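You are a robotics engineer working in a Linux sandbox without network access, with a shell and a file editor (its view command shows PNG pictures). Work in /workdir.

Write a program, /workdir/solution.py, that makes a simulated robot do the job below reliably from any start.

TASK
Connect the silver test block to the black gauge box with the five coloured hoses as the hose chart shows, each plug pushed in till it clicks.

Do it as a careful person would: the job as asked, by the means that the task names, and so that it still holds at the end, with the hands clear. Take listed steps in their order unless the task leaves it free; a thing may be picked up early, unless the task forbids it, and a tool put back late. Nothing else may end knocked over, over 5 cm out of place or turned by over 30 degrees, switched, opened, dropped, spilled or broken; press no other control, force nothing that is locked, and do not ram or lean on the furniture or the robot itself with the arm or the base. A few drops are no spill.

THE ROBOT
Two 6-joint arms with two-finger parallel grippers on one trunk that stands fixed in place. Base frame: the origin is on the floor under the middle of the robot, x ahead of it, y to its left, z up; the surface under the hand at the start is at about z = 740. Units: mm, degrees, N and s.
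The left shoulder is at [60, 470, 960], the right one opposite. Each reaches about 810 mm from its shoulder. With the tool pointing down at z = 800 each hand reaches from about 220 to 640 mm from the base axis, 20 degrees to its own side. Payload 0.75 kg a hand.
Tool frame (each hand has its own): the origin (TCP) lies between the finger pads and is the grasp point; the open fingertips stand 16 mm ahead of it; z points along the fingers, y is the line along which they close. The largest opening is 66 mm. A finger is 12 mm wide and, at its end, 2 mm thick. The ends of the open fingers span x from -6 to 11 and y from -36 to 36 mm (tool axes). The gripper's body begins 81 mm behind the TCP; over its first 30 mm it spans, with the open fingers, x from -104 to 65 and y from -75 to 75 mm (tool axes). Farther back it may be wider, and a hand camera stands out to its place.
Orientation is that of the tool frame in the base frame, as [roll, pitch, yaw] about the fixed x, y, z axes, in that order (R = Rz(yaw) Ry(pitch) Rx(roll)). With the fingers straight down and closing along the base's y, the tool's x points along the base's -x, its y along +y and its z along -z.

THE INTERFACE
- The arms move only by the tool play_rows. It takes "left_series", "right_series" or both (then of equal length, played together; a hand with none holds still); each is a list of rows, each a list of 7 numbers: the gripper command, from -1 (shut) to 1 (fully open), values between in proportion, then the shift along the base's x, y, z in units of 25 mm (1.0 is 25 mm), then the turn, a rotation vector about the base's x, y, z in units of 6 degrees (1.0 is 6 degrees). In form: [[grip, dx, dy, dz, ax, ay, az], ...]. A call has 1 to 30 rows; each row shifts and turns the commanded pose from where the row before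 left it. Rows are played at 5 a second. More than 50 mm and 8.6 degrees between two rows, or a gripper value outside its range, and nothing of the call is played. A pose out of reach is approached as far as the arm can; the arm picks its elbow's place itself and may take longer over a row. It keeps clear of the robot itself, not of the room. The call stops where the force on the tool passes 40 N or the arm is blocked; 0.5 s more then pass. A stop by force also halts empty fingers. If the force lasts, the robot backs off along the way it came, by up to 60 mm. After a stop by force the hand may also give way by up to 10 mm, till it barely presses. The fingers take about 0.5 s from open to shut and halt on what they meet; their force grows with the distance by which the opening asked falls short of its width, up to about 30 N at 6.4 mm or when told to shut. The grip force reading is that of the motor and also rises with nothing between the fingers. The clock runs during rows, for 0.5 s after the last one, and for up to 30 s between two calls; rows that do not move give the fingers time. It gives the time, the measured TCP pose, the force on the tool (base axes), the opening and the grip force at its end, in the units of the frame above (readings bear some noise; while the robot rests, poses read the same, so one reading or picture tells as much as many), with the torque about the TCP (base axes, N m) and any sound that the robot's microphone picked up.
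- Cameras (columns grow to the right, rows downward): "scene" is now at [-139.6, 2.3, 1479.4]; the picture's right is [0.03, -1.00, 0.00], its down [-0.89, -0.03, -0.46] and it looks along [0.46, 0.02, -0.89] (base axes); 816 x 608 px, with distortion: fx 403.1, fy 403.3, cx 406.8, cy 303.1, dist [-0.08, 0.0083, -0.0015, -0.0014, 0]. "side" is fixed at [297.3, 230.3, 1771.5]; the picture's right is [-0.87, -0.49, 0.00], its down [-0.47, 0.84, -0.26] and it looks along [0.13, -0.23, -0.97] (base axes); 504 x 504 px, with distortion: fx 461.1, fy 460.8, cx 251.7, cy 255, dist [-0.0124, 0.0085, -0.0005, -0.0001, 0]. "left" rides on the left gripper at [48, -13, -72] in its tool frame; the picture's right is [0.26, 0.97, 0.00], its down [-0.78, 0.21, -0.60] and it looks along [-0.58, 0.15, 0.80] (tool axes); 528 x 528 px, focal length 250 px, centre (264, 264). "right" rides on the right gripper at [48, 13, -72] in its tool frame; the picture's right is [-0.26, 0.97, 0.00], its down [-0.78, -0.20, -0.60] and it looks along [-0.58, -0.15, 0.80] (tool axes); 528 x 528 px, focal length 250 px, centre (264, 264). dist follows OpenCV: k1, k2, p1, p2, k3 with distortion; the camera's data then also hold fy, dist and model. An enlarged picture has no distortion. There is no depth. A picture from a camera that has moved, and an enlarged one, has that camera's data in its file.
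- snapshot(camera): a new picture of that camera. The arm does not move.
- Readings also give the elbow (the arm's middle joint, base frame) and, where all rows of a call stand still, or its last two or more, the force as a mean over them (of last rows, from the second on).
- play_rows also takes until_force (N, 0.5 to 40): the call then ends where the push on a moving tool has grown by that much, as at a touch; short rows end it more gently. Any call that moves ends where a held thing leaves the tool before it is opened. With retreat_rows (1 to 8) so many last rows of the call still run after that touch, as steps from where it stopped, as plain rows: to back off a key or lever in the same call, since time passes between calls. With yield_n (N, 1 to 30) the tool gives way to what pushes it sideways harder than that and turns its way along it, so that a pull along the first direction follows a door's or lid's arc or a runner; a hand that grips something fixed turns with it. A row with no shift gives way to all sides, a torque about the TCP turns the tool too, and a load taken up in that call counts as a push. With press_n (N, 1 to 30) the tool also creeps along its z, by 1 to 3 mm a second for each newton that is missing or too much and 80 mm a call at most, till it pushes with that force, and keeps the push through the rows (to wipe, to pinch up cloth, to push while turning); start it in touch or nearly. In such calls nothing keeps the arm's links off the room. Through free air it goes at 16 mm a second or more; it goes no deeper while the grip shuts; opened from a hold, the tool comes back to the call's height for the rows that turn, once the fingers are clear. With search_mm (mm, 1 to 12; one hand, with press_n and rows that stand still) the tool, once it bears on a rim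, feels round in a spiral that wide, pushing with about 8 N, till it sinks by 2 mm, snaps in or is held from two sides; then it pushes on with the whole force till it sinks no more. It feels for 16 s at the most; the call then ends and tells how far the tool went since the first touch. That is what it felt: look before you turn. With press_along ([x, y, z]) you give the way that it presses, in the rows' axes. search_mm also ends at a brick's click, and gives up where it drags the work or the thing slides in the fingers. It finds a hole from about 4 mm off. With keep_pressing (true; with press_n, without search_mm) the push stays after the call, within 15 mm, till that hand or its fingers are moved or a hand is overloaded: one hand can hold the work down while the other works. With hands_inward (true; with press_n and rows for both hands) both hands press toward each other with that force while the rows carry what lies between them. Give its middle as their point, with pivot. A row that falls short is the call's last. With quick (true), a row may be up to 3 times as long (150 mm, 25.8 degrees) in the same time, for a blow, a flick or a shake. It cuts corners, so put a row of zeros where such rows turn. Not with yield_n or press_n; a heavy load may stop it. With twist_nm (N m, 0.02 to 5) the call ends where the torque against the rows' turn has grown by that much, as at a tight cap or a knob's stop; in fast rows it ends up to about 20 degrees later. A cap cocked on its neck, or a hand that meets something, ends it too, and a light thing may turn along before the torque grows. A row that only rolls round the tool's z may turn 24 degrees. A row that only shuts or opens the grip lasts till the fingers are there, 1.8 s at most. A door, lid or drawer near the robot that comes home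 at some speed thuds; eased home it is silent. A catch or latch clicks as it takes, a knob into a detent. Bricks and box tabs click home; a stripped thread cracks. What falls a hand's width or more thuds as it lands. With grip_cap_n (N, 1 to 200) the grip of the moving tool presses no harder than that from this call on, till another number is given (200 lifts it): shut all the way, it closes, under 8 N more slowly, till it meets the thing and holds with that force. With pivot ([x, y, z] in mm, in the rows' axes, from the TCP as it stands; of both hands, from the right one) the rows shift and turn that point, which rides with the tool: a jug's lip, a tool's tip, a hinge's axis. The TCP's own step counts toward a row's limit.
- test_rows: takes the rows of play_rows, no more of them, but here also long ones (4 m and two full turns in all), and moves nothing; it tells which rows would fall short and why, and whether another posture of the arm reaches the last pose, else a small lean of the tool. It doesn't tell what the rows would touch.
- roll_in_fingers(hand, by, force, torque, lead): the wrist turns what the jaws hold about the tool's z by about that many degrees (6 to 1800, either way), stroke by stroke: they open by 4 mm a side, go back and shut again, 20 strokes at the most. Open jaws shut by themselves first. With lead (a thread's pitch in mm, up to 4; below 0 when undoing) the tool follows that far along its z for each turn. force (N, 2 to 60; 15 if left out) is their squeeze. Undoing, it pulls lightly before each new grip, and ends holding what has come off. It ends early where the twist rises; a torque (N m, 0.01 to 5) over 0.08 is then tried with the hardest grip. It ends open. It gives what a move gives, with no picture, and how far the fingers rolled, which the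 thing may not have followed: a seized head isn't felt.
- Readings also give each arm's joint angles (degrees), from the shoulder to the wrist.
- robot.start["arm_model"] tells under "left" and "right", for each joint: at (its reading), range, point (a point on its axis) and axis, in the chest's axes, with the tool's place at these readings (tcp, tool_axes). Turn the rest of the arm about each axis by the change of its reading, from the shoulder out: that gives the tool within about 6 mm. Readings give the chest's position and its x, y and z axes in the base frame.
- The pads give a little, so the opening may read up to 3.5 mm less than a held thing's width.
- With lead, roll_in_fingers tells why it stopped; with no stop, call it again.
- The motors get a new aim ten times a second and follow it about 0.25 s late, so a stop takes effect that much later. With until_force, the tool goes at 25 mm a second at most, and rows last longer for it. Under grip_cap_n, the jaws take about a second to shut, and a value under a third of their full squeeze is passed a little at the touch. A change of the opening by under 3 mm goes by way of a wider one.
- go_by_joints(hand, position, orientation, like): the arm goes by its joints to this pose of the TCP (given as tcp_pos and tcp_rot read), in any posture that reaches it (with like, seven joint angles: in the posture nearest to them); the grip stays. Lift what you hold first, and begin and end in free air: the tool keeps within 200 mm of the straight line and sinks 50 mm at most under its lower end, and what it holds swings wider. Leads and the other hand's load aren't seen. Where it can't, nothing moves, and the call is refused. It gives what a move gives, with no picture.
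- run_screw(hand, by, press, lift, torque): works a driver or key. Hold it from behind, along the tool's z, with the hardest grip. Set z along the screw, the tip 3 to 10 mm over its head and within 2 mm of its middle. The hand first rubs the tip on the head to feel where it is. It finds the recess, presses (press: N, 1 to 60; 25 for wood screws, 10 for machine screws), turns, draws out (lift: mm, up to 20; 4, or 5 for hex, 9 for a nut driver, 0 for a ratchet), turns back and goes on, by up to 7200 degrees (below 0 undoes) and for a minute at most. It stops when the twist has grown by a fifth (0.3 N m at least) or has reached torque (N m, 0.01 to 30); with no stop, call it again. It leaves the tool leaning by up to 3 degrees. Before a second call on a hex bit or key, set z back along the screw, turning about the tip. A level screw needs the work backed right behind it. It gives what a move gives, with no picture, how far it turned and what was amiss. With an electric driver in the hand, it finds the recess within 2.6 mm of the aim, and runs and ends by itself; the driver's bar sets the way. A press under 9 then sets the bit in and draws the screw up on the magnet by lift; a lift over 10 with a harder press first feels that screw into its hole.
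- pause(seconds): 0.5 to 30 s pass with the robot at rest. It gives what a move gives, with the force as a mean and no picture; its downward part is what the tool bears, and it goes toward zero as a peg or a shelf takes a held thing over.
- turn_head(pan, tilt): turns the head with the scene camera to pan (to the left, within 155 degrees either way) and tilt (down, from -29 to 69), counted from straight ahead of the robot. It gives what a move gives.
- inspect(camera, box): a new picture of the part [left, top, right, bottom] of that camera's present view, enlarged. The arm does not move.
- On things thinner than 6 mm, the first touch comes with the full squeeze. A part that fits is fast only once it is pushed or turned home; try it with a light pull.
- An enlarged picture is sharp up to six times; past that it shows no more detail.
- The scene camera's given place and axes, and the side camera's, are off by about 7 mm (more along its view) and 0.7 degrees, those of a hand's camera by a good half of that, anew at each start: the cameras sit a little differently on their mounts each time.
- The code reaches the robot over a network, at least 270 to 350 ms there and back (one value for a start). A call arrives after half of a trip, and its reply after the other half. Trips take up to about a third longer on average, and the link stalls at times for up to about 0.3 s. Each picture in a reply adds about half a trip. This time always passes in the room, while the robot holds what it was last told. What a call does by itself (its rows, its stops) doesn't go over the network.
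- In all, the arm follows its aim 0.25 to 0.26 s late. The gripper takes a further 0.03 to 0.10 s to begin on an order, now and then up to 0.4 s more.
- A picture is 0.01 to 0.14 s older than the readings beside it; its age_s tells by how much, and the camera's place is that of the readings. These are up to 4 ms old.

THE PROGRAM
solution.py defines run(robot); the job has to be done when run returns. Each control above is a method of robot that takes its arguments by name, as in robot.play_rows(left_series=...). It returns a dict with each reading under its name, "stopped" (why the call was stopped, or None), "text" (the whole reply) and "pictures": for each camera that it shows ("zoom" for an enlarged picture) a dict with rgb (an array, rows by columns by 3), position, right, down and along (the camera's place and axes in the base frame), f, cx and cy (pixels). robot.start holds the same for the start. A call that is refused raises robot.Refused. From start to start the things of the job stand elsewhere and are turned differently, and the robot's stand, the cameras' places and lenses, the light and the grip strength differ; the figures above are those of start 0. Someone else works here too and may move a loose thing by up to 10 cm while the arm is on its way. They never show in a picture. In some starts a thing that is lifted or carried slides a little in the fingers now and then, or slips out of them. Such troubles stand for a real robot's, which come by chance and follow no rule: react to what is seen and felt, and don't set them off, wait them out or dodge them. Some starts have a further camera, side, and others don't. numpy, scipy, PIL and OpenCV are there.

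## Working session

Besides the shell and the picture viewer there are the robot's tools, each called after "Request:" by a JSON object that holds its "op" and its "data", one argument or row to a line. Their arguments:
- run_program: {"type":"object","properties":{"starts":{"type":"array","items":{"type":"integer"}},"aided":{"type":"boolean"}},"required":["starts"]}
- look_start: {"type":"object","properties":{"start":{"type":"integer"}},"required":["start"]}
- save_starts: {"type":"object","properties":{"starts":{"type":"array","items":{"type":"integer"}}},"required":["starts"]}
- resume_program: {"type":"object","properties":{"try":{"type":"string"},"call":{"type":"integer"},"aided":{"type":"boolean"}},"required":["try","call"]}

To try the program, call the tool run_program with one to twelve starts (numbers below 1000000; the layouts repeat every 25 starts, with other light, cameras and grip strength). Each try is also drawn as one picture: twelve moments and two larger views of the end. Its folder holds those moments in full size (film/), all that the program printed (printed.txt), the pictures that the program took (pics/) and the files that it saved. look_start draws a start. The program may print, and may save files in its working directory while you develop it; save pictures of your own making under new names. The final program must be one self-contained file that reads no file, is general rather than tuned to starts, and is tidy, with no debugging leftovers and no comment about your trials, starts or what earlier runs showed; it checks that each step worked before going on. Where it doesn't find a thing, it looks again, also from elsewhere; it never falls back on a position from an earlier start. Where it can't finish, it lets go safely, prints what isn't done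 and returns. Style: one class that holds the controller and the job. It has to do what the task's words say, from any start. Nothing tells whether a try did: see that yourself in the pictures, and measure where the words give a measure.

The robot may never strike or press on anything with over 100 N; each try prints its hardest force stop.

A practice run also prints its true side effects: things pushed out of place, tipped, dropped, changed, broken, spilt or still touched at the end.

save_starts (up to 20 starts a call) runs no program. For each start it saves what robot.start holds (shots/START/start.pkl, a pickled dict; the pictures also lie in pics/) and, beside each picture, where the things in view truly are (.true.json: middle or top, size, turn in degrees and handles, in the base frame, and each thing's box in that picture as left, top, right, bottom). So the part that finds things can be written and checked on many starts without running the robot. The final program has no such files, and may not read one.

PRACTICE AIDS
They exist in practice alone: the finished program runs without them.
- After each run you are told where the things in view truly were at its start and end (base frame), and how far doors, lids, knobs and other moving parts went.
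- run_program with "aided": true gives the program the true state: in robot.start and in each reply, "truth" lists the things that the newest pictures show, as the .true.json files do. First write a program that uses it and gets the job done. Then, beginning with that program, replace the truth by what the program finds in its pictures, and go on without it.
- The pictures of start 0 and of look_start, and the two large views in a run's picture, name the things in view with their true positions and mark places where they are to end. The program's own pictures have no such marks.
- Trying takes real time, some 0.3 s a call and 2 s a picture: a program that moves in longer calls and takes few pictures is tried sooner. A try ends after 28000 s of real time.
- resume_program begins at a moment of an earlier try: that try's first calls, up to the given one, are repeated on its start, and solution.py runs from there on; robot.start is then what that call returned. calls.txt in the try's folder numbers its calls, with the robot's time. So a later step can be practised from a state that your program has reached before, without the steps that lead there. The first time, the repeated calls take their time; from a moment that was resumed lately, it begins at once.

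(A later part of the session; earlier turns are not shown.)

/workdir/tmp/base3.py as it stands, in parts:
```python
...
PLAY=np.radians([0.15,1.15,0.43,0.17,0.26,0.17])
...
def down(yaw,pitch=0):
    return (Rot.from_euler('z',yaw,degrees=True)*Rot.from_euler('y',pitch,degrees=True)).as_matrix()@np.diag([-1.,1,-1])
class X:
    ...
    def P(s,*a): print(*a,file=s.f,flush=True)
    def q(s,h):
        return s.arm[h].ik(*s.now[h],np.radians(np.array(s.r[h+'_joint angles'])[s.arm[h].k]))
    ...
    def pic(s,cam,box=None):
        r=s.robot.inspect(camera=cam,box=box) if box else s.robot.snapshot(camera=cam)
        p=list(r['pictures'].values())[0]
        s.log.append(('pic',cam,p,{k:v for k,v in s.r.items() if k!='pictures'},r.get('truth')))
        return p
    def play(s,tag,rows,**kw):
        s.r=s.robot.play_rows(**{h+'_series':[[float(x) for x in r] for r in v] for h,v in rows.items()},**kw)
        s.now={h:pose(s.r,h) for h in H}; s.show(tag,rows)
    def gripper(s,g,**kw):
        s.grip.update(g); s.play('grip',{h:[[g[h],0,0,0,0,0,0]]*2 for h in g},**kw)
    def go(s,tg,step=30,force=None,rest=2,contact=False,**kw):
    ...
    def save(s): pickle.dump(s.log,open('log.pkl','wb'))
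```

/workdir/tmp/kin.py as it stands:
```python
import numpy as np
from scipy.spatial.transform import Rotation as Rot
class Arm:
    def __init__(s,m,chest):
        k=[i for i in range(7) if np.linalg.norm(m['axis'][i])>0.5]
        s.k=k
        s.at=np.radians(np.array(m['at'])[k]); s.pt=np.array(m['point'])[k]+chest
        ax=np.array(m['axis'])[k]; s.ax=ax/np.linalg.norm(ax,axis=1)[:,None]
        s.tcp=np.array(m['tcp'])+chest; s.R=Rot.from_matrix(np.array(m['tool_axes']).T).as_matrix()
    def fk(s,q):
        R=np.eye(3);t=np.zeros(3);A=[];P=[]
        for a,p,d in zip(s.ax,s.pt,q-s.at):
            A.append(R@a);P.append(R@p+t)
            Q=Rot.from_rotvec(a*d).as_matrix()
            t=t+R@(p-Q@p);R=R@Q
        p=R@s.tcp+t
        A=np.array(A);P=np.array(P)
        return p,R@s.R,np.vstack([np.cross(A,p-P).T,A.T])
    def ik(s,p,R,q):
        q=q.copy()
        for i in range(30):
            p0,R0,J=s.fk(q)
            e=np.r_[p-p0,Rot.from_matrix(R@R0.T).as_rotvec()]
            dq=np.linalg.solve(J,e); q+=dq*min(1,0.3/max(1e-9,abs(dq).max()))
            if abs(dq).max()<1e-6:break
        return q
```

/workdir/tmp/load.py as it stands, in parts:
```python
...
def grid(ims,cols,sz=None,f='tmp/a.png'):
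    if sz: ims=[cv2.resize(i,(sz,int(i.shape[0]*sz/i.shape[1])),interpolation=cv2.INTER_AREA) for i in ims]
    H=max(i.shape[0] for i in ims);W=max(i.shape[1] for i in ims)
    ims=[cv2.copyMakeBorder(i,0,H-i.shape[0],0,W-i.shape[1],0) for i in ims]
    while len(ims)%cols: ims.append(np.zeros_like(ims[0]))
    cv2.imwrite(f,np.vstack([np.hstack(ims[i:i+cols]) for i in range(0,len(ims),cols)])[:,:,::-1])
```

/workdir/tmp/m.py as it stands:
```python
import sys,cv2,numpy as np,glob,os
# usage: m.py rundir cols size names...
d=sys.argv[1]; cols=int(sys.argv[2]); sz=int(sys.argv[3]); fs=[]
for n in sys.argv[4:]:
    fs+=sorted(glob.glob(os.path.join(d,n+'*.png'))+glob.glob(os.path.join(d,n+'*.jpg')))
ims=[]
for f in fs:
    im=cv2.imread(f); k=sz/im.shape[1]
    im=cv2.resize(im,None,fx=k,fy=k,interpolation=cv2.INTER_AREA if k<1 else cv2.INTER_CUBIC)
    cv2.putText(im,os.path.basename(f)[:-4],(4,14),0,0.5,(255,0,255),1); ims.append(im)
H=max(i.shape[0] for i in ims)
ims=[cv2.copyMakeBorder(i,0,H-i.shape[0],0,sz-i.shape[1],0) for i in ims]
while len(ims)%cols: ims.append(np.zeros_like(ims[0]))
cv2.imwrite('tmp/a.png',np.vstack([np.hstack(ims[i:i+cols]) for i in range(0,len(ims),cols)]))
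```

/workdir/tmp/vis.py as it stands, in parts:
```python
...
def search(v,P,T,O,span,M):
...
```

```bash
cd /workdir; cat runs/014_start0/dbg.txt | cut -c1-260;  python3 tmp/m.py runs/014_start0/pics 4 300 "*zoom"
```

```text
go 140.0 [] ([510.7, -247.2, 797.4], [179.3, 2.7, -174.7], 'F', [11.3, 5.1, -3.6], 32.8)
      err right [-5.4 -3.  -7. ] dq [ 0.29 -1.44  1.92  0.12 -1.82  0.62] slack [ 0.01  0.46  0.65 -0.14  0.22 -0.29]
go 142.3 [] ([510.2, -250.5, 791.6], [180.0, 1.6, -174.1], 'F', [-8.6, -3.6, 1.8], 32.8)
      err right [ 1.1  1.  -1.2] dq [-0.22  1.02 -0.7  -0.28  0.96 -0.65] slack [-0.    0.4  -0.52  0.15  0.17  0.12]
[([511.0, -251.0, 776.0], 91)]
grip 143.8 [] ([510.4, -250.7, 791.5], [180.0, 1.6, -174.1], 'F', [-5.0, -1.9, 5.0], 13.9)
[([511.0, -251.0, 776.0], 91)]
push 145.8 [] ([510.4, -250.7, 791.5], [-180.0, 1.5, -174.1], 'F', [-8.7, -4.0, 3.8], 13.9)
     [([511.0, -251.0, 776.0], 91)] [-8.65, -3.76, 4.82] [0.06, -0.22, -0.01]
push 147.9 [] ([510.4, -250.7, 791.5], [-180.0, 1.5, -174.1], 'F', [-13.3, -5.1, 3.8], 13.9)
     [([511.0, -251.0, 776.0], 91)] [-12.9, -6.01, 3.69] [0.04, -0.18, 0.01]
push 149.4 [] ([510.6, -250.4, 791.5], [-179.9, 1.1, -174.1], 'F', [-17.7, -6.9, 7.1], 13.9)
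     [([511.0, -251.0, 776.0], 91)] [-17.25, -7.44, 5.61] [0.05, -0.21, -0.04]
push 151.5 [] ([510.7, -250.3, 791.0], [-179.8, 0.6, -174.2], 'F', [-21.6, -8.2, 5.9], 13.9)
     [([511.0, -251.0, 775.0], 92)] [-19.85, -7.94, 6.3] [0.1, -0.16, -0.02]
push 153.1 [] ([510.8, -250.2, 790.6], [-179.7, 0.4, -174.2], 'F', [-20.7, -7.5, 6.6], 13.9)
     [([511.0, -251.0, 775.0], 93)] [-21.33, -8.27, 7.11] [0.04, -0.19, -0.06]
push 155.1 [] ([511.3, -249.9, 789.3], [-179.6, 0.0, -174.2], 'F', [-24.6, -9.9, 9.4], 13.9)
     [([511.0, -251.0, 774.0], 95)] [-24.64, -10.26, 8.54] [0.04, -0.13, -0.06]
push 156.7 [] ([511.6, -249.8, 788.9], [-179.5, -0.2, -174.2], 'F', [-26.5, -11.2, 8.4], 13.9)
     [([511.0, -251.0, 774.0], 95)] [-26.47, -10.46, 8.36] [0.03, -0.13, -0.09]
push 158.7 [] ([511.9, -250.0, 788.9], [-179.4, -0.4, -173.9], 'F', [-29.1, -11.5, 9.7], 13.9)
     [([511.0, -251.0, 774.0], 96)] [-29.09, -12.11, 10.09] [0.22, -0.28, 0.02]
push 160.1 [] ([513.2, -250.1, 788.9], [-179.3, -0.6, -173.3], 'F', [-30.7, -12.5, 10.2], 13.9)
     [([513.0, -251.0, 774.0], 95)] [-30.98, -13.21, 9.6] [0.29, -0.53, 0.19]
pull 162.1 [] ([513.4, -250.1, 788.9], [-179.3, -0.6, -173.3], 'F', [-12.5, -4.7, 12.4], 13.9)
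     [([513.0, -251.0, 774.0], 95)] [-14.34, -5.28, 11.9] [0.04, 0.1, 0.18]
pull 163.6 [] ([513.3, -250.1, 788.7], [-179.5, -0.2, -173.6], 'F', [-5.1, -0.8, 13.2], 13.9)
     [([513.0, -251.0, 774.0], 96)] [-4.76, -0.62, 12.87] [-0.02, 0.15, 0.09]
pull 165.1 [] ([513.0, -250.3, 788.2], [-179.7, 0.4, -174.0], 'F', [1.6, 3.5, 8.9], 13.9)
     [([513.0, -251.0, 773.0], 97)] [1.57, 1.71, 9.48] [-0.11, 0.28, -0.01]
pull 166.6 [] ([512.8, -250.6, 788.1], [-179.9, 1.2, -174.0], 'F', [8.7, 4.6, 5.4], 13.9)
     [([513.0, -251.0, 773.0], 98)] [8.42, 4.52, 5.76] [-0.08, 0.22, -0.02]
pull 168.0 [] ([512.6, -250.8, 788.1], [180.0, 1.7, -174.0], 'F', [13.2, 6.8, 3.2], 13.9)
     [([513.0, -251.0, 773.0], 98)] [12.96, 5.58, 3.56] [-0.09, 0.19, 0.0]
pull 169.5 [] ([512.6, -250.7, 788.1], [-180.0, 2.0, -174.0], 'F', [17.2, 6.6, 1.2], 13.9)
     [([513.0, -251.0, 773.0], 98)] [17.0, 7.06, 1.37] [-0.07, 0.21, 0.03]
pull 171.0 [] ([509.9, -251.2, 787.9], [179.9, 2.3, -174.1], 'F', [16.0, 7.2, 0.3], 13.9)
     [([510.0, -251.0, 773.0], 99)] [19.82, 8.27, -0.11] [0.06, -0.19, 0.08]
pull 172.5 [] ([501.1, -253.4, 784.4], [-179.6, 1.0, -174.1], 'F', [6.1, 2.3, -0.5], 13.9)
     [([501.0, -254.0, 769.0], 98)] [6.7, 2.95, 0.07] [0.09, -0.17, 0.02]
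pull 174.0 [] ([495.8, -255.9, 780.1], [-179.4, 0.3, -174.1], 'F', [10.1, 4.0, 0.6], 13.9)
     [([496.0, -256.0, 765.0], 97)] [9.11, 3.68, -0.14] [-0.16, 0.16, 0.02]
```

View /workdir/tmp/a.png

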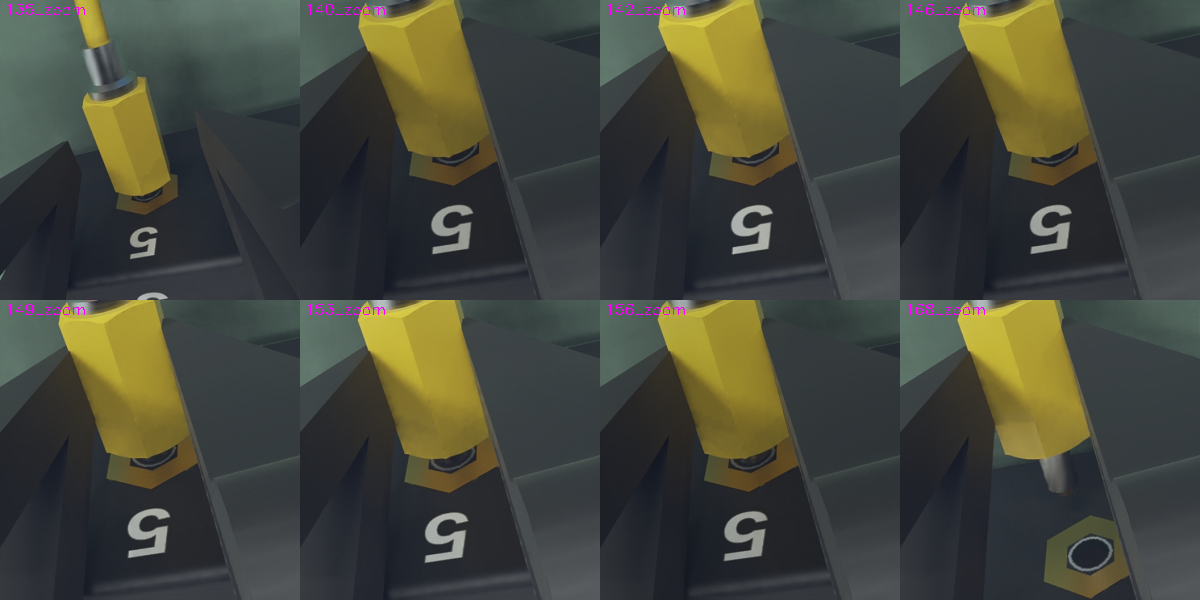

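```bash
cd /workdir; cat > tmp/t5.py <<'E'
def tr(x):
    return [(t['centre'],t['tilt']) for t in x.r.get('truth') or [] if t['name']=='yellow test plug' and t['centre'][1]<0]
def run(robot):
    x=X(robot); h='right'; x.grip[h]=0.0; x.grip['left']=0.0; A=x.arm[h]
    x.pic(h,[164,130,364,330])
    p,R=x.now[h]; n=np.array([np.cos(.1),np.sin(.1),0])
    x.go({h:(p+[-8,-1,-3],R)},step=4)
    x.go({h:(p+[-2,-0.3,-3],R)},step=2); x.P(tr(x))
    x.gripper({h:-1}); x.P(tr(x))
    x.show=lambda *a:None
    aim=x.q(h)+x.z[h]
    def jm(dq):
        nonlocal aim
        a,b=A.fk(aim),A.fk(aim+dq); aim=aim+dq
        x.play('j',{h:[[-1,*((b[0]-a[0])/25),*(Rot.from_matrix(b[1]@a[1].T).as_rotvec(degrees=True)/6)]]+[[-1,0,0,0,0,0,0]]*2})
        x.P('%.1f'%x.r['t'],'s %.1f'%((x.now[h][0]-p)@n),'z %.1f'%x.now[h][0][2],'aim-q',np.degrees(aim-x.q(h)),'F',x.r['right_mean force'],'M',x.r['right_moment'],tr(x),[l for l in x.r['text'].split('\n') if not l.startswith(('left','right','chest','head','t:','stops so'))])
        return (x.now[h][0]-p)@n
    jm(-x.z[h]); s0=jm(np.zeros(6))
    J=A.fk(aim)[2][:2][:,[0,4]]; d=np.zeros(6); d[[0,4]]=np.linalg.solve(J,n[:2]); x.P('d',np.degrees(d))
    for rep in range(2):
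        for i in range(14):
            if jm(-d*1.2)<s0-4.5: break
        x.pic(h,[198,200,330,332])
        k=0
        for i in range(22):
            s=jm(d*1.2)
            if ((A.fk(aim)[0]-p)@n-s)>9: break
        x.pic(h,[198,200,330,332])
        jm(-d*6)
    x.gripper({h:0})
    x.pic(h,[198,200,330,332])
    x.save()
E
cat tmp/kin.py tmp/vis.py tmp/base3.py tmp/t5.py > solution.py
```

```text
(no output)
```

Request:
{"op": "resume_program", "data": {
  "try": "013_start0",
  "call": 111,
  "aided": true
}}

```text
start 0: the program ran to its end; ended at 223 s after 60 calls; force stops 0; side effects: th box is still touched; picture: runs/015_start0/film.png
truly, at the start (base frame, mm): blue test hose middle [419.0, 43.0, 743.0]; blue test plug middle [413.0, 317.0, 749.0], turned 9.0 degrees; blue test plug middle [413.0, -231.0, 749.0], turned 169.0 degrees; green test hose middle [271.0, -36.0, 743.0]; green test plug middle [274.0, 238.0, 749.0], turned 170.0 degrees; green test plug middle [268.0, -310.0, 749.0], turned 0.0 degrees; red test hose middle [396.0, -43.0, 743.0]; red test plug middle [402.0, 232.0, 749.0], turned 162.0 degrees; red test plug middle [397.0, -317.0, 749.0], turned 173.0 degrees; yellow test hose middle [449.0, -39.0, 743.0]; yellow test plug middle [458.0, 235.0, 749.0], turned -1.0 degrees; yellow test plug middle [441.0, -313.0, 749.0], turned 1.0 degrees; white test hose middle [328.0, 29.0, 743.0]; white test plug middle [327.0, 304.0, 749.0], turned 171.0 degrees; white test plug middle [329.0, -244.0, 749.0], turned 1.0 degrees; black gauge box middle [551.0, -132.0, 776.0], turned -82.0 degrees
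truly, at the end (base frame, mm): blue test hose middle [412.0, 43.0, 743.0]; blue test plug middle [413.0, 317.0, 749.0], turned 178.0 degrees; blue test plug middle [413.0, -232.0, 749.0], turned 1.0 degrees; green test hose middle [271.0, -36.0, 743.0]; green test plug middle [274.0, 238.0, 749.0], turned 170.0 degrees; green test plug middle [268.0, -310.0, 749.0], turned 0.0 degrees; red test hose middle [361.0, -46.0, 743.0]; red test plug middle [403.0, 220.0, 749.0], turned 162.0 degrees; red test plug middle [398.0, -312.0, 749.0], turned -164.0 degrees; yellow test hose middle [405.0, -81.0, 751.0]; yellow test plug middle [505.0, 138.0, 747.0], turned -55.0 degrees; yellow test plug middle [515.0, -250.0, 775.0], turned 140.0 degrees; white test hose middle [327.0, 29.0, 743.0]; white test plug middle [327.0, 304.0, 749.0], turned 1.0 degrees; white test plug middle [329.0, -245.0, 749.0], turned 1.0 degrees; silver test block middle [572.0, 181.0, 773.0], turned -82.0 degrees
```

```bash
cd /workdir; cat runs/015_start0/dbg.txt | cut -c1-220 | tail -n +8
```

```text
145.6 s -3.6 z 789.9 aim-q [-0.06  0.1  -0.22  0.2   0.27 -0.27] F [5.04, 1.47, 1.34] M [-0.1, -0.07, 0.01] [([511.0, -250.0, 775.0], 91)] []
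147.1 s -3.7 z 790.0 aim-q [-0.01  0.09 -0.18  0.05  0.18 -0.14] F [2.44, 0.48, -1.24] M [-0.08, 0.0, 0.0] [([511.0, -250.0, 775.0], 91)] []
d [-0.04  0.    0.    0.   -0.27  0.  ]
148.6 s -3.7 z 790.0 aim-q [ 0.02  0.15 -0.29  0.09  0.65 -0.18] F [8.67, 3.04, -1.02] M [-0.14, 0.15, -0.01] [([511.0, -250.0, 775.0], 91)] []
150.1 s -4.2 z 790.4 aim-q [ 0.08  0.1  -0.11  0.07  0.52 -0.16] F [-0.38, -1.19, -4.28] M [0.2, -0.16, 0.02] [([510.0, -251.0, 776.0], 91)] []
151.6 s -4.7 z 790.4 aim-q [ 0.09  0.11 -0.12  0.14  0.72 -0.24] F [2.84, 0.7, -3.97] M [0.1, -0.16, -0.01] [([510.0, -251.0, 776.0], 91)] []
153.1 s -5.5 z 790.6 aim-q [ 0.1   0.19 -0.23  0.1   0.98 -0.35] F [3.98, 0.9, -2.89] M [0.16, -0.18, 0.01] [([509.0, -251.0, 776.0], 91)] []
154.5 s -8.6 z 790.7 aim-q [ 0.05  0.15 -0.13  0.06  0.29 -0.42] F [0.03, -1.12, -0.54] M [0.04, -0.3, 0.06] [([506.0, -251.0, 776.0], 90)] []
156.6 s -8.3 z 790.7 aim-q [ 0.01  0.16 -0.14 -0.01  0.1  -0.57] F [1.33, -0.69, -0.8] M [-0.08, 0.22, -0.05] [([506.0, -251.0, 776.0], 90)] []
158.1 s -8.2 z 790.7 aim-q [-0.03  0.21 -0.24  0.03 -0.08 -0.59] F [-2.93, -1.94, -0.97] M [0.07, -0.09, -0.02] [([506.0, -251.0, 776.0], 90)] []
159.6 s -8.1 z 790.8 aim-q [-0.08  0.2  -0.21  0.03 -0.43 -0.39] F [-10.39, -5.64, -2.27] M [0.05, -0.04, -0.08] [([506.0, -251.0, 776.0], 90)] []
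161.1 s -7.3 z 790.5 aim-q [-0.15  0.13 -0.13  0.12 -0.57 -0.56] F [-3.75, -2.15, -1.22] M [-0.08, 0.35, -0.1] [([507.0, -251.0, 776.0], 90)] []
162.5 s -5.3 z 790.3 aim-q [-0.01  0.17 -0.26 -0.11 -0.2  -0.55] F [-1.11, -0.71, -0.31] M [-0.16, 0.28, -0.07] [([509.0, -251.0, 776.0], 91)] []
164.0 s -5.2 z 790.2 aim-q [-0.06  0.14 -0.23 -0.11 -0.52 -0.45] F [-3.63, -1.32, 0.97] M [-0.1, 0.13, -0.02] [([509.0, -251.0, 776.0], 91)] []
165.4 s -4.9 z 790.2 aim-q [-0.11  0.15 -0.23 -0.07 -0.75 -0.58] F [-4.7, -2.18, 0.89] M [-0.06, 0.35, -0.08] [([510.0, -251.0, 776.0], 91)] []
167.0 s -3.8 z 790.3 aim-q [-0.17  0.14 -0.2   0.07 -0.82 -0.86] F [-5.65, -2.47, 2.43] M [0.06, 0.0, -0.15] [([511.0, -250.0, 776.0], 91)] []
168.5 s -3.1 z 789.2 aim-q [-0.17  0.11 -0.41  0.07 -0.59 -0.51] F [-2.27, -0.38, 4.94] M [-0.21, 0.24, -0.11] [([511.0, -250.0, 775.0], 93)] []
170.0 s -3.1 z 789.2 aim-q [-0.18  0.13 -0.45 -0.04 -0.86 -0.41] F [-8.44, -3.44, 3.98] M [-0.08, 0.0, -0.06] [([511.0, -250.0, 775.0], 93)] []
171.5 s -3.0 z 789.2 aim-q [-0.18  0.14 -0.46 -0.15 -1.14 -0.31] F [-7.18, -2.31, 4.39] M [-0.22, 0.31, -0.07] [([511.0, -250.0, 775.0], 93)] []
173.1 s -2.5 z 788.8 aim-q [-0.24  0.18 -0.64 -0.13 -1.01 -0.43] F [-6.54, -2.32, 6.66] M [-0.13, 0.37, -0.09] [([512.0, -250.0, 775.0], 94)] []
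174.5 s -2.5 z 788.8 aim-q [-0.29  0.18 -0.64 -0.13 -1.33 -0.43] F [-11.67, -4.89, 5.07] M [-0.04, 0.21, -0.05] [([512.0, -250.0, 775.0], 94)] []
176.0 s -2.4 z 788.8 aim-q [-0.34  0.16 -0.61 -0.13 -1.67 -0.42] F [-15.91, -6.7, 3.96] M [-0.04, 0.22, -0.08] [([512.0, -250.0, 775.0], 94)] []
178.1 s -2.3 z 788.9 aim-q [-0.11  0.21 -0.68 -0.08  0.07 -0.67] F [-2.79, -1.41, 3.23] M [-0.09, 0.21, -0.04] [([512.0, -250.0, 775.0], 94)] []
179.5 s -2.3 z 789.0 aim-q [-0.07  0.16 -0.55 -0.02  0.18 -0.41] F [-4.59, -2.22, -0.89] M [0.08, -0.08, -0.05] [([512.0, -250.0, 775.0], 94)] []
181.0 s -2.6 z 789.9 aim-q [-0.02  0.19 -0.4  -0.    0.1  -0.32] F [-5.03, -3.2, -4.63] M [0.19, -0.06, -0.03] [([512.0, -250.0, 775.0], 92)] []
182.5 s -2.6 z 789.9 aim-q [-0.03  0.21 -0.45  0.16  0.51 -0.58] F [3.91, 1.09, -3.46] M [-0.01, 0.27, 0.02] [([512.0, -250.0, 775.0], 92)] []
183.9 s -2.8 z 790.4 aim-q [ 0.01  0.17 -0.26  0.18  0.46 -0.29] F [-0.58, -1.67, -5.25] M [0.16, -0.16, -0.05] [([512.0, -251.0, 776.0], 91)] []
185.4 s -2.8 z 790.5 aim-q [ 0.07  0.19 -0.27  0.18  0.77 -0.28] F [4.16, 0.41, -5.6] M [0.12, 0.0, -0.06] [([512.0, -251.0, 776.0], 91)] []
186.8 s -2.8 z 790.5 aim-q [ 0.12  0.19 -0.27  0.18  1.1  -0.28] F [8.33, 3.0, -5.58] M [0.04, 0.06, 0.0] [([512.0, -251.0, 776.0], 91)] []
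188.3 s -5.4 z 790.6 aim-q [ 0.08  0.19 -0.23  0.1   0.66 -0.33] F [2.66, 0.9, -2.48] M [0.09, -0.28, 0.06] [([509.0, -251.0, 776.0], 90)] []
189.7 s -6.4 z 790.9 aim-q [ 0.12  0.2  -0.19  0.09  0.6  -0.32] F [-0.5, -1.17, -2.37] M [0.12, -0.19, 0.01] [([508.0, -251.0, 776.0], 90)] []
191.2 s -7.7 z 790.8 aim-q [ 0.09  0.21 -0.21  0.07  0.63 -0.29] F [2.93, 0.87, -2.1] M [0.14, -0.15, -0.02] [([507.0, -251.0, 776.0], 90)] []
192.7 s -9.6 z 790.8 aim-q [ 0.    0.15 -0.11  0.08  0.37 -0.43] F [-1.16, -1.38, -0.86] M [0.09, -0.21, -0.03] [([504.0, -251.0, 776.0], 89)] []
194.8 s -9.6 z 791.1 aim-q [-0.07  0.17 -0.07  0.08 -0.01 -0.45] F [-4.77, -2.46, -1.12] M [0.07, -0.19, 0.02] [([504.0, -251.0, 777.0], 89)] []
196.2 s -9.0 z 790.8 aim-q [-0.03  0.28 -0.35  0.1   0.15 -0.57] F [5.22, 1.33, 0.31] M [-0.09, 0.18, -0.07] [([505.0, -251.0, 776.0], 89)] []
197.7 s -8.9 z 790.9 aim-q [-0.07  0.27 -0.32  0.1  -0.2  -0.57] F [-2.37, -1.69, -0.01] M [-0.06, 0.03, -0.04] [([505.0, -251.0, 776.0], 89)] []
199.1 s -8.7 z 790.9 aim-q [-0.11  0.24 -0.26  0.1  -0.55 -0.56] F [-2.9, -1.64, -1.5] M [-0.09, 0.16, -0.02] [([506.0, -251.0, 776.0], 89)] []
200.6 s -7.2 z 790.6 aim-q [-0.04  0.26 -0.36 -0.06 -0.31 -0.55] F [-1.45, -1.13, -2.06] M [-0.17, 0.28, -0.08] [([507.0, -251.0, 776.0], 90)] []
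202.2 s -7.1 z 790.7 aim-q [-0.09  0.25 -0.31 -0.06 -0.66 -0.56] F [-10.75, -5.31, -1.25] M [-0.08, -0.01, -0.1] [([507.0, -251.0, 776.0], 90)] []
203.6 s -6.7 z 790.6 aim-q [-0.12  0.18 -0.2  -0.06 -1.03 -0.44] F [-9.06, -4.33, -1.33] M [0.01, 0.3, -0.13] [([508.0, -251.0, 776.0], 90)] []
205.1 s -4.3 z 790.6 aim-q [-0.1   0.21 -0.28  0.01 -0.58 -0.51] F [-4.15, -1.69, -0.11] M [-0.12, 0.31, -0.03] [([510.0, -251.0, 776.0], 90)] []
206.5 s -4.2 z 790.5 aim-q [-0.14  0.19 -0.25  0.01 -0.91 -0.51] F [-5.08, -2.22, 2.53] M [-0.19, 0.25, -0.07] [([510.0, -251.0, 776.0], 90)] []
208.0 s -2.8 z 790.0 aim-q [-0.16  0.14 -0.29 -0.04 -0.71 -0.54] F [-1.93, -1.04, 5.09] M [-0.2, 0.28, -0.1] [([511.0, -250.0, 775.0], 91)] []
209.6 s -2.8 z 789.9 aim-q [-0.21  0.13 -0.29 -0.04 -1.02 -0.54] F [-7.09, -2.66, 4.58] M [-0.17, 0.21, -0.08] [([511.0, -250.0, 775.0], 91)] []
211.0 s -2.4 z 789.9 aim-q [-0.17  0.17 -0.36 -0.22 -1.14 -0.46] F [-7.86, -2.52, 4.96] M [-0.27, 0.32, -0.1] [([512.0, -250.0, 775.0], 91)] []
212.5 s -2.3 z 789.9 aim-q [-0.23  0.14 -0.31 -0.22 -1.48 -0.47] F [-15.25, -5.99, 4.13] M [-0.08, 0.06, -0.05] [([512.0, -250.0, 775.0], 92)] []
214.0 s -0.1 z 789.8 aim-q [-0.18  0.22 -0.51 -0.13 -0.96 -0.61] F [-5.76, -2.45, 4.32] M [-0.09, 0.34, -0.08] [([514.0, -250.0, 775.0], 92)] ['heard: snap']
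215.5 s -0.1 z 789.8 aim-q [-0.23  0.22 -0.51 -0.14 -1.28 -0.51] F [-12.82, -5.19, 3.01] M [0.08, -0.11, 0.0] [([514.0, -250.0, 775.0], 92)] []
216.9 s 0.1 z 789.6 aim-q [-0.26  0.3  -0.71 -0.17 -1.26 -0.37] F [-7.68, -2.68, 8.16] M [-0.11, 0.23, 0.01] [([514.0, -250.0, 775.0], 92)] []
218.4 s 0.3 z 789.6 aim-q [-0.29  0.33 -0.78 -0.14 -1.45 -0.17] F [-10.44, -3.95, 7.08] M [-0.12, 0.28, -0.05] [([514.0, -250.0, 775.0], 92)] []
220.4 s 0.2 z 789.7 aim-q [-0.04  0.36 -0.82 -0.15  0.17  0.04] F [-6.07, -2.78, 3.21] M [0.04, -0.29, 0.03] [([515.0, -250.0, 775.0], 92)] []
```

```bash
cd /workdir
cat > tmp/k1.py <<'E'
exec(open('tmp/kin.py').read()); import re,pickle
np.set_printoptions(precision=2,suppress=True,linewidth=200)
st=pickle.load(open('shots/0/start.pkl','rb')); A=Arm(st['arm_model']['right'],np.array([0,0,960.]))
q=np.radians([26.2,41.1,80.6,-0.4,57.5,20.7]); p,R,J=A.fk(q); print(p); print(J*np.pi/180)
E=[];T=[]
for l in open('runs/015_start0/dbg.txt'):
    m=re.search(r'aim-q \[(.*?)\] F \[(.*?)\] M \[(.*?)\]',l)
    if m:
        e=np.array(m[1].split(),float);F=np.array(eval(m[2]));M=np.array(eval(m[3]))
        t=-(J[:3].T@F/1000+J[3:].T@M); E.append(e);T.append(t); print(e,t)
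E=np.array(E);T=np.array(T)
for j in range(6): print(j,np.polyfit(np.radians(E[:,j]),T[:,j],1),np.corrcoef(E[:,j],T[:,j])[0,1])
E
python3 tmp/k1.py
```

```text
[ 509.39 -250.2   789.52]
[[-3.84 -2.67 -5.6  -1.31 -3.12  0.  ]
 [ 7.84 -1.31 -2.75  2.63 -1.55 -0.  ]
 [ 0.   -8.73 -4.51 -0.02 -0.05  0.  ]
 [ 0.   -0.01 -0.01  0.01 -0.01  0.  ]
 [ 0.    0.02  0.02  0.01  0.02  0.  ]
 [ 0.02  0.   -0.   -0.01 -0.   -0.02]]
[-0.06  0.1  -0.22  0.2   0.27 -0.27] [0.44 1.57 2.21 0.26 1.05 0.01]
[-0.01  0.09 -0.18  0.05  0.18 -0.14] [ 0.32 -0.25  0.5   0.17  0.44  0.  ]
[ 0.02  0.15 -0.29  0.09  0.65 -0.18] [ 0.55  0.85  2.8   0.24  1.62 -0.01]
[ 0.08  0.1  -0.11  0.07  0.52 -0.16] [ 0.43 -2.06 -1.18  0.06  0.05  0.02]
[ 0.09  0.11 -0.12  0.14  0.72 -0.24] [ 0.32 -1.31  0.18  0.08  0.75 -0.01]
[ 0.1   0.19 -0.23  0.1   0.98 -0.35] [ 0.46 -0.54  0.9   0.11  1.02  0.01]
[ 0.05  0.15 -0.13  0.06  0.29 -0.42] [ 0.45 -0.06 -0.02  0.28  0.19  0.06]
[ 0.01  0.16 -0.14 -0.01  0.1  -0.57] [ 0.65 -0.48 -0.12  0.16 -0.06 -0.05]
[-0.03  0.21 -0.24  0.03 -0.08 -0.59] [ 0.25 -0.97 -1.38  0.04 -0.59 -0.02]
[-0.08  0.2  -0.21  0.03 -0.43 -0.39] [ 0.33 -3.09 -4.75  0.01 -2.31 -0.08]
[-0.15  0.13 -0.13  0.12 -0.57 -0.56] [ 0.24 -1.7  -2.21 -0.08 -1.22 -0.1 ]
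[-0.01  0.17 -0.26 -0.11 -0.2  -0.55] [ 0.15 -0.7  -0.87  0.   -0.58 -0.07]
[-0.06  0.14 -0.23 -0.11 -0.52 -0.45] [-0.18 -0.33 -1.28 -0.05 -0.93 -0.02]
[-0.11  0.15 -0.23 -0.07 -0.75 -0.58] [ 0.03 -0.78 -1.96 -0.15 -1.37 -0.08]
[-0.17  0.14 -0.2   0.07 -0.82 -0.86] [ 0.02  0.19 -1.55 -0.17 -1.2  -0.15]
[-0.17  0.11 -0.41  0.07 -0.59 -0.51] [-0.22  1.79  0.18 -0.1  -0.73 -0.11]
[-0.18  0.13 -0.45 -0.04 -0.86 -0.41] [-0.25  0.41 -2.26 -0.08 -1.84 -0.06]
[-0.18  0.14 -0.46 -0.15 -1.14 -0.31] [-0.47  0.55 -1.91 -0.17 -1.85 -0.07]
[-0.24  0.18 -0.64 -0.13 -1.01 -0.43] [-0.3   1.77 -1.13 -0.22 -1.75 -0.09]
[-0.29  0.18 -0.64 -0.13 -1.33 -0.43] [-0.32  0.18 -3.41 -0.21 -2.71 -0.05]
[-0.34  0.16 -0.61 -0.13 -1.67 -0.42] [-0.41 -1.17 -5.35 -0.27 -3.65 -0.08]
[-0.11  0.21 -0.68 -0.08  0.07 -0.67] [ 0.06  0.85 -0.51 -0.02 -0.84 -0.04]
[-0.07  0.16 -0.55 -0.02  0.18 -0.41] [ 0.04 -1.21 -1.94 -0.07 -0.91 -0.05]
[-0.02  0.19 -0.4  -0.    0.1  -0.32] [ 0.36 -3.19 -3.18 -0.04 -1.06 -0.03]
[-0.03  0.21 -0.45  0.16  0.51 -0.58] [ 0.35 -1.3   0.29  0.04  0.54  0.02]
[ 0.01  0.17 -0.26  0.18  0.46 -0.29] [ 0.67 -2.63 -1.59  0.12 -0.05 -0.05]
[ 0.07  0.19 -0.27  0.18  0.77 -0.28] [ 0.79 -2.08  0.01  0.12  0.82 -0.06]
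[ 0.12  0.19 -0.27  0.18  1.1  -0.28] [ 0.48 -1.33  1.67  0.11  1.71 -0.  ]
[ 0.08  0.19 -0.23  0.1   0.66 -0.33] [ 0.12 -0.48  0.65  0.13  0.84  0.06]
[ 0.12  0.2  -0.19  0.09  0.6  -0.32] [ 0.41 -1.13 -0.73  0.12  0.02  0.01]
[ 0.09  0.21 -0.21  0.07  0.63 -0.29] [ 0.27 -0.34  0.73  0.03  0.79 -0.02]
[ 0.    0.15 -0.11  0.08  0.37 -0.43] [ 0.4  -0.48 -0.58  0.11 -0.1  -0.03]
[-0.07  0.17 -0.07  0.08 -0.01 -0.45] [ 0.04 -1.27 -2.01  0.04 -0.87  0.02]
[-0.03  0.28 -0.35  0.1   0.15 -0.57] [ 0.62  0.85  1.76  0.15  0.85 -0.07]
[-0.07  0.27 -0.32  0.1  -0.2  -0.57] [ 0.28 -0.55 -1.08  0.09 -0.63 -0.04]
[-0.11  0.24 -0.26  0.1  -0.55 -0.56] [ 0.12 -1.5  -1.76  0.03 -0.85 -0.02]
[-0.04  0.26 -0.36 -0.06 -0.31 -0.55] [ 0.27 -1.66 -1.5   0.04 -0.69 -0.08]
[-0.09  0.25 -0.31 -0.06 -0.66 -0.56] [ 0.12 -2.7  -4.63  0.01 -2.43 -0.1 ]
[-0.12  0.18 -0.2  -0.06 -1.03 -0.44] [ 0.08 -2.64 -4.2  -0.22 -2.27 -0.13]
[-0.1   0.21 -0.28  0.01 -0.58 -0.51] [-0.12 -1.15 -1.96 -0.1  -1.22 -0.03]
[-0.14  0.19 -0.25  0.01 -0.91 -0.51] [-0.05  0.01 -1.63 -0.03 -1.41 -0.07]
[-0.16  0.14 -0.29 -0.04 -0.71 -0.54] [ 0.14  1.83  0.19  0.01 -0.76 -0.1 ]
[-0.21  0.13 -0.29 -0.04 -1.02 -0.54] [-0.28  0.74 -1.77 -0.12 -1.76 -0.08]
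[-0.17  0.17 -0.36 -0.22 -1.14 -0.46] [-0.5   0.68 -2.04 -0.17 -2.02 -0.1 ]
[-0.23  0.14 -0.31 -0.22 -1.48 -0.47] [-0.61 -0.81 -4.86 -0.22 -3.34 -0.05]
[-0.18  0.22 -0.51 -0.13 -0.96 -0.61] [-0.09  0.75 -1.46 -0.16 -1.58 -0.08]
[-0.23  0.22 -0.51 -0.14 -1.28 -0.51] [-0.49 -0.71 -4.02 -0.19 -2.61 -0.  ]
[-0.26  0.3  -0.71 -0.17 -1.26 -0.37] [-0.49  2.45 -1.03 -0.16 -1.84  0.01]
[-0.29  0.33 -0.78 -0.14 -1.45 -0.17] [-0.47  1.34 -2.45 -0.22 -2.5  -0.05]
[-0.04  0.36 -0.82 -0.15  0.17  0.04] [-0.11  0.75 -1.28  0.06 -1.05  0.03]
0 [144.22   0.3 ] 0.824709368486711
1 [77.07 -0.71] 0.05751461789321228
2 [132.23  -0.5 ] 0.23530186016610968
3 [51.44 -0.01] 0.7259047062929553
4 [90.71 -0.37] 0.9157901398292999
5 [8.7  0.02] 0.5189325897690372
```

```bash
cd /workdir; tail -22 runs/012_start0/solution.py; ls tmp; head -c 1500 runs/012_start0/dbg.txt; python3 -c "
import pickle
L=pickle.load(open('runs/012_start0/log.pkl','rb')); print(len(L)); print([str(x)[:200] for x in L[5]])"
```

```text
            rows[h]=[[s.grip[h],*((b[0]-a[0])/25),*(Rot.from_matrix(b[1]@a[1].T).as_rotvec(degrees=True)/6)] for a,b in zip(c,c[1:])]+[[s.grip[h],0,0,0,0,0,0]]*rest
            st[h]=(qs[0],path[-1],z)
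        s.play('go',rows,**kw)
        for h,(q0,aim,z) in st.items():
            q=s.q(h)
            moved=(q-q0)*np.sign(z)>np.radians(0.1)
            s.z[h]=np.zeros(6) if s.r['stopped'] else aim-q if contact else np.where(moved,z,np.clip(aim-q,-PLAY,PLAY))
            s.P('      err',h,np.array(tg[h][0])-s.now[h][0],'dq',np.degrees(q-q0),'slack',np.degrees(aim-q-z))
    def save(s): pickle.dump(s.log,open('log.pkl','wb'))
def run(robot):
    x=X(robot)
    x.go({'left':([470,150,860],down(0)),'right':([400,-250,860],down(0))})
    def rows(tag,d,n,rest=2):
        x.play(tag,{h:[[1,*(np.array(d)/25),0,0,0]]*n+[[1,0,0,0,0,0,0]]*rest for h in H})
    rows('pre',[3,0,0],5)
    for i in range(4): rows('zero',[0,0,0],1)
    for i in range(24): rows('x.5',[.5,0,0],1)
    for i in range(3): rows('zero',[0,0,0],1)
    rows('back',[-6,0,0],5);rows('pre',[3,0,0],6)
    for i in range(8): rows('x2',[.25,0,0],8)
    for i in range(6): rows('back',[-4,0,0],4);rows('fw',[4,0,0],4)
    x.save()
a.png
an1.py
an2.py
an3.py
an4.py
an5.py
an6.py
an7.py
b.png
base.py
base2.py
base3.py
cmd.py
col.py
f1.pkl
f1.py
f2.py
f3.py
f4.py
f5.py
f6.py
geo.py
k1.py
kin.py
load.py
m.py
m0.png
m18.png
m9.png
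mont.py
sv1.py
t1.py
t2.py
t3.py
t4.py
t5.py
tr.py
vis.py
go 3.1 [] ([466.7, 153.4, 854.2], [179.4, -0.8, -179.7], 'F', [-9.4, 6.7, 1.2], 66.0) ([395.9, -253.8, 859.1], [-179.9, -0.4, 179.9], 'F', [1.5, 1.8, 3.8], 66.0)
      err left [ 3.3 -3.4  5.8] dq [-12.65  30.07  -5.13   0.11 -24.51 -12.26] slack [ 0.08 -0.17 -0.87 -0.02  0.04 -0.21]
      err right [4.1 3.8 0.9] dq [-17.96   8.08  20.94   0.01 -29.39 -17.95] slack [ 0.2   0.55 -1.1  -0.16  0.16  0.19]
pre 5.5 [] ([482.2, 152.8, 852.8], [179.7, -0.4, -179.8], 'F', [-11.7, 8.7, -0.6], 66.0) ([408.3, -254.1, 854.3], [-179.7, -0.8, 179.9], 'F', [-8.3, -4.6, 0.2], 66.0)
zero 6.9 [] ([482.5, 152.7, 852.9], [179.8, -0.4, -179.8], 'F', [-10.5, 7.6, -0.6], 66.0) ([408.6, -254.0, 854.4], [-179.7, -0.8, 179.9], 'F', [-6.8, -3.8, -0.3], 66.0)
zero 8.4 [] ([482.7, 152.7, 852.9], [179.8, -0.4, -179.8], 'F', [-8.8, 6.3, 0.9], 66.0) ([409.0, -253.8, 854.5], [-179.7, -0.8, 179.9], 'F', [-5.9, -3.2, 0.3], 66.0)
zero 9.9 [] ([482.7, 152.8, 852.9], [179.8, -0.4, -179.8], 'F', [-7.9, 6.3, 0.6], 66.0) ([409.2, -253.7, 854.6], [-179.7, -0.8, 179.9], 'F', [-6.0, -3.1, 1.0], 66.0)
zero 11.4 [] ([482.9, 152.8, 852.8], [179.8, -0.4, -179.7], 'F', [-7.5, 5.5, 0.2], 66.0) ([409.4, -253.7, 854.6], [-179.8, -0.8, 179.9], 'F', [-5.1, -3.5, 0.8], 66.0)
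x.5 12.9 [] ([483.0, 152.8, 852.9], [179.7, -0.4, -179.7], 'F', [-10.8, 8.2, -0.4], 66.0) ([409.6, -253.8, 854.5], [-179.7, -0.8, 179.9], 'F', [-6.8, -3.8, 2.2], 66.0)
x.5 14.5 [] ([483.9, 152.5, 853.1], [179.8, -0.4, -179.8], 'F', [-12.0, 8.3, 0.0], 66.0) ([55
['zero', "{'left': array([-0.00174533,  0.01710423, -0.00628319,  0.        ,  0.        ,\n        0.        ]), 'right': array([-0.00174533,  0.01710423,  0.00628319,  0.        ,  0.        ,\n        0.      ", '{\'stopped\': None, \'text\': "t: 11.4\\nleft_tcp_pos: [482.9, 152.8, 852.8]\\nleft_tcp_rot: [179.8, -0.4, -179.7]\\nleft_ft_force: [-7.5, 5.5, 0.2]\\nleft_mean force: [-7.94, 5.26, 0.27]\\nleft_moment: [-0.1,']
```

```bash
cd /workdir; cat > tmp/t6.py <<'E'
def run(robot):
    x=X(robot)
    x.go({'left':([490,120,860],down(0)),'right':([480,-250,860],down(0))})
    aim={h:x.q(h)+x.z[h] for h in H}; out=[]
    x.show=lambda *a:None
    def jm(tag,seq,rest=4):
        rows={}
        for h in H:
            A=x.arm[h]; rows[h]=[]
            for dq in seq(h):
                a,b=A.fk(aim[h]),A.fk(aim[h]+dq); aim[h]=aim[h]+dq
                rows[h].append([1,*((b[0]-a[0])/25),*(Rot.from_matrix(b[1]@a[1].T).as_rotvec(degrees=True)/6)])
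            rows[h]+=[[1,0,0,0,0,0,0]]*rest
        x.play('j',rows)
        out.append((tag,{h:(aim[h].copy(),x.q(h),x.r[h+'_mean force'],x.r[h+'_moment']) for h in H}))
    def degauss():
        a=np.r_[0,3*(-0.75)**np.arange(11),0]; d=np.diff(a)
        jm('deg',lambda h:[PLAY*k*w for k in d for w in (1,0)])
    e=np.eye(6)*np.pi/180
    def cart(h,v): return np.linalg.solve(x.arm[h].fk(aim[h])[2],v)
    for tag,f,ks in (('wrist',lambda h:e[4]*.12,[1]*8+[-1]*16+[1]*8),('elbow',lambda h:e[2]*.08,[1]*6+[-1]*12+[1]*6),('x',lambda h:cart(h,[.2,0,0,0,0,0]),[1]*6+[-1]*12+[1]*6),('z',lambda h:cart(h,[0,0,.3,0,0,0]),[1]*6+[-1]*12+[1]*6)):
        degauss()
        for k in ks: jm(tag,lambda h:[f(h)*k])
    pickle.dump((out,x.r.get('arm_model') or robot.start['arm_model']),open('log.pkl','wb'))
E
cat tmp/kin.py tmp/vis.py tmp/base3.py tmp/t6.py > solution.py
```

```text
(no output)
```

Request:
{"op": "run_program", "data": {
  "starts": [0],
  "aided": true
}}

```text
start 0: the program crashed; ended at 4 s after 2 calls; force stops 0; side effects: none; picture: runs/016_start0/film.png
truly, at the start (base frame, mm): blue test hose middle [419.0, 43.0, 743.0]; blue test plug middle [413.0, 317.0, 749.0], turned 9.0 degrees; blue test plug middle [413.0, -231.0, 749.0], turned 169.0 degrees; green test hose middle [271.0, -36.0, 743.0]; green test plug middle [274.0, 238.0, 749.0], turned 170.0 degrees; green test plug middle [268.0, -310.0, 749.0], turned 0.0 degrees; red test hose middle [396.0, -43.0, 743.0]; red test plug middle [402.0, 232.0, 749.0], turned 162.0 degrees; red test plug middle [397.0, -317.0, 749.0], turned 173.0 degrees; yellow test hose middle [449.0, -39.0, 743.0]; yellow test plug middle [458.0, 235.0, 749.0], turned -1.0 degrees; yellow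 test plug middle [441.0, -313.0, 749.0], turned 1.0 degrees; white test hose middle [328.0, 29.0, 743.0]; white test plug middle [327.0, 304.0, 749.0], turned 171.0 degrees; white test plug middle [329.0, -244.0, 749.0], turned 1.0 degrees; black gauge box middle [551.0, -132.0, 776.0], turned -82.0 degrees
truly, at the end (base frame, mm): blue test hose middle [419.0, 43.0, 743.0]; blue test plug middle [413.0, 317.0, 749.0], turned 9.0 degrees; blue test plug middle [413.0, -231.0, 749.0], turned 169.0 degrees; green test hose middle [271.0, -36.0, 743.0]; green test plug middle [274.0, 238.0, 749.0], turned 170.0 degrees; green test plug middle [268.0, -310.0, 749.0], turned 0.0 degrees; red test hose middle [396.0, -43.0, 743.0]; red test plug middle [402.0, 232.0, 749.0], turned 162.0 degrees; red test plug middle [397.0, -317.0, 749.0], turned 173.0 degrees; yellow test hose middle [449.0, -39.0, 743.0]; yellow test plug middle [458.0, 235.0, 749.0], turned -1.0 degrees; yellow test plug middle [441.0, -313.0, 749.0], turned 1.0 degrees; white test hose middle [328.0, 29.0, 743.0]; white test plug middle [327.0, 304.0, 749.0], turned 171.0 degrees; white test plug middle [329.0, -244.0, 749.0], turned 1.0 degrees; silver test block middle [569.0, 182.0, 773.0], turned -83.0 degrees
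Traceback (most recent call last):
  File "solution.py", line 231, in run
    degauss()
    ~~~~~~~^^
  File "solution.py", line 227, in degauss
    jm('deg',lambda h:[PLAY*k*w for k in d for w in (1,0)])
    ~~^^^^^^^^^^^^^^^^^^^^^^^^^^^^^^^^^^^^^^^^^^^^^^^^^^^^^
  File "solution.py", line 223, in jm
    x.play('j',rows)
    ~~~~~~^^^^^^^^^^
  File "solution.py", line 176, in play
    s.r=s.robot.play_rows(**{h+'_series':[[float(x) for x in r] for r in v] for h,v in rows.items()},**kw)
        ~~~~~~~~~~~~~~~~~^^^^^^^^^^^^^^^^^^^^^^^^^^^^^^^^^^^^^^^^^^^^^^^^^^^^^^^^^^^^^^^^^^^^^^^^^^^^^^^^^
Refused: row 3 steps farther than a row can; nothing moved
```

```bash
cd /workdir; cat > tmp/k2.py <<'E'
exec(open('tmp/kin.py').read()); import re,pickle,sys
import matplotlib; matplotlib.use('Agg'); import matplotlib.pyplot as plt
out,m=pickle.load(open('runs/016_start0/log.pkl','rb'))
fig,ax=plt.subplots(6,2,figsize=(16,14))
for c,h in enumerate(('left','right')):
    A=Arm(m[h],np.array([0,0,960.])); aim=np.degrees([o[1][h][0] for o in out]); q=np.degrees([o[1][h][1] for o in out]); T=[]
    for o in out:
        _,qq,F,M=o[1][h]; p,R,J=A.fk(qq); w=p-200*R[:,2]
        Jw=J[:3,:3]+np.cross(J[3:,:3].T,w-p).T
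        T.append(-np.r_[Jw.T@F/1000,J[3:,3:].T@M])
    T=np.array(T)
    for r,(j,k) in enumerate(((1,100),(2,190),(4,100))):
        ax[2*r,c].plot(aim[:,j]-aim[0,j],'.-',label='aim'); ax[2*r,c].plot(q[:,j]-aim[0,j],'.-',label='q'); ax[2*r,c].set_title(h+str(j)); ax[2*r,c].grid()
        ax[2*r+1,c].plot(T[:,j],'.-'); ax[2*r+1,c].plot(np.radians(aim[:,j]-q[:,j])*k); ax[2*r+1,c].grid()
plt.tight_layout(); plt.savefig('tmp/a.png',dpi=90)
E
python3 tmp/k2.py
```

```text
Traceback (most recent call last):
  File "/workdir/tmp/k2.py", line 2, in <module>
    import matplotlib; matplotlib.use('Agg'); import matplotlib.pyplot as plt
    ^^^^^^^^^^^^^^^^^
ModuleNotFoundError: No module named 'matplotlib'
```

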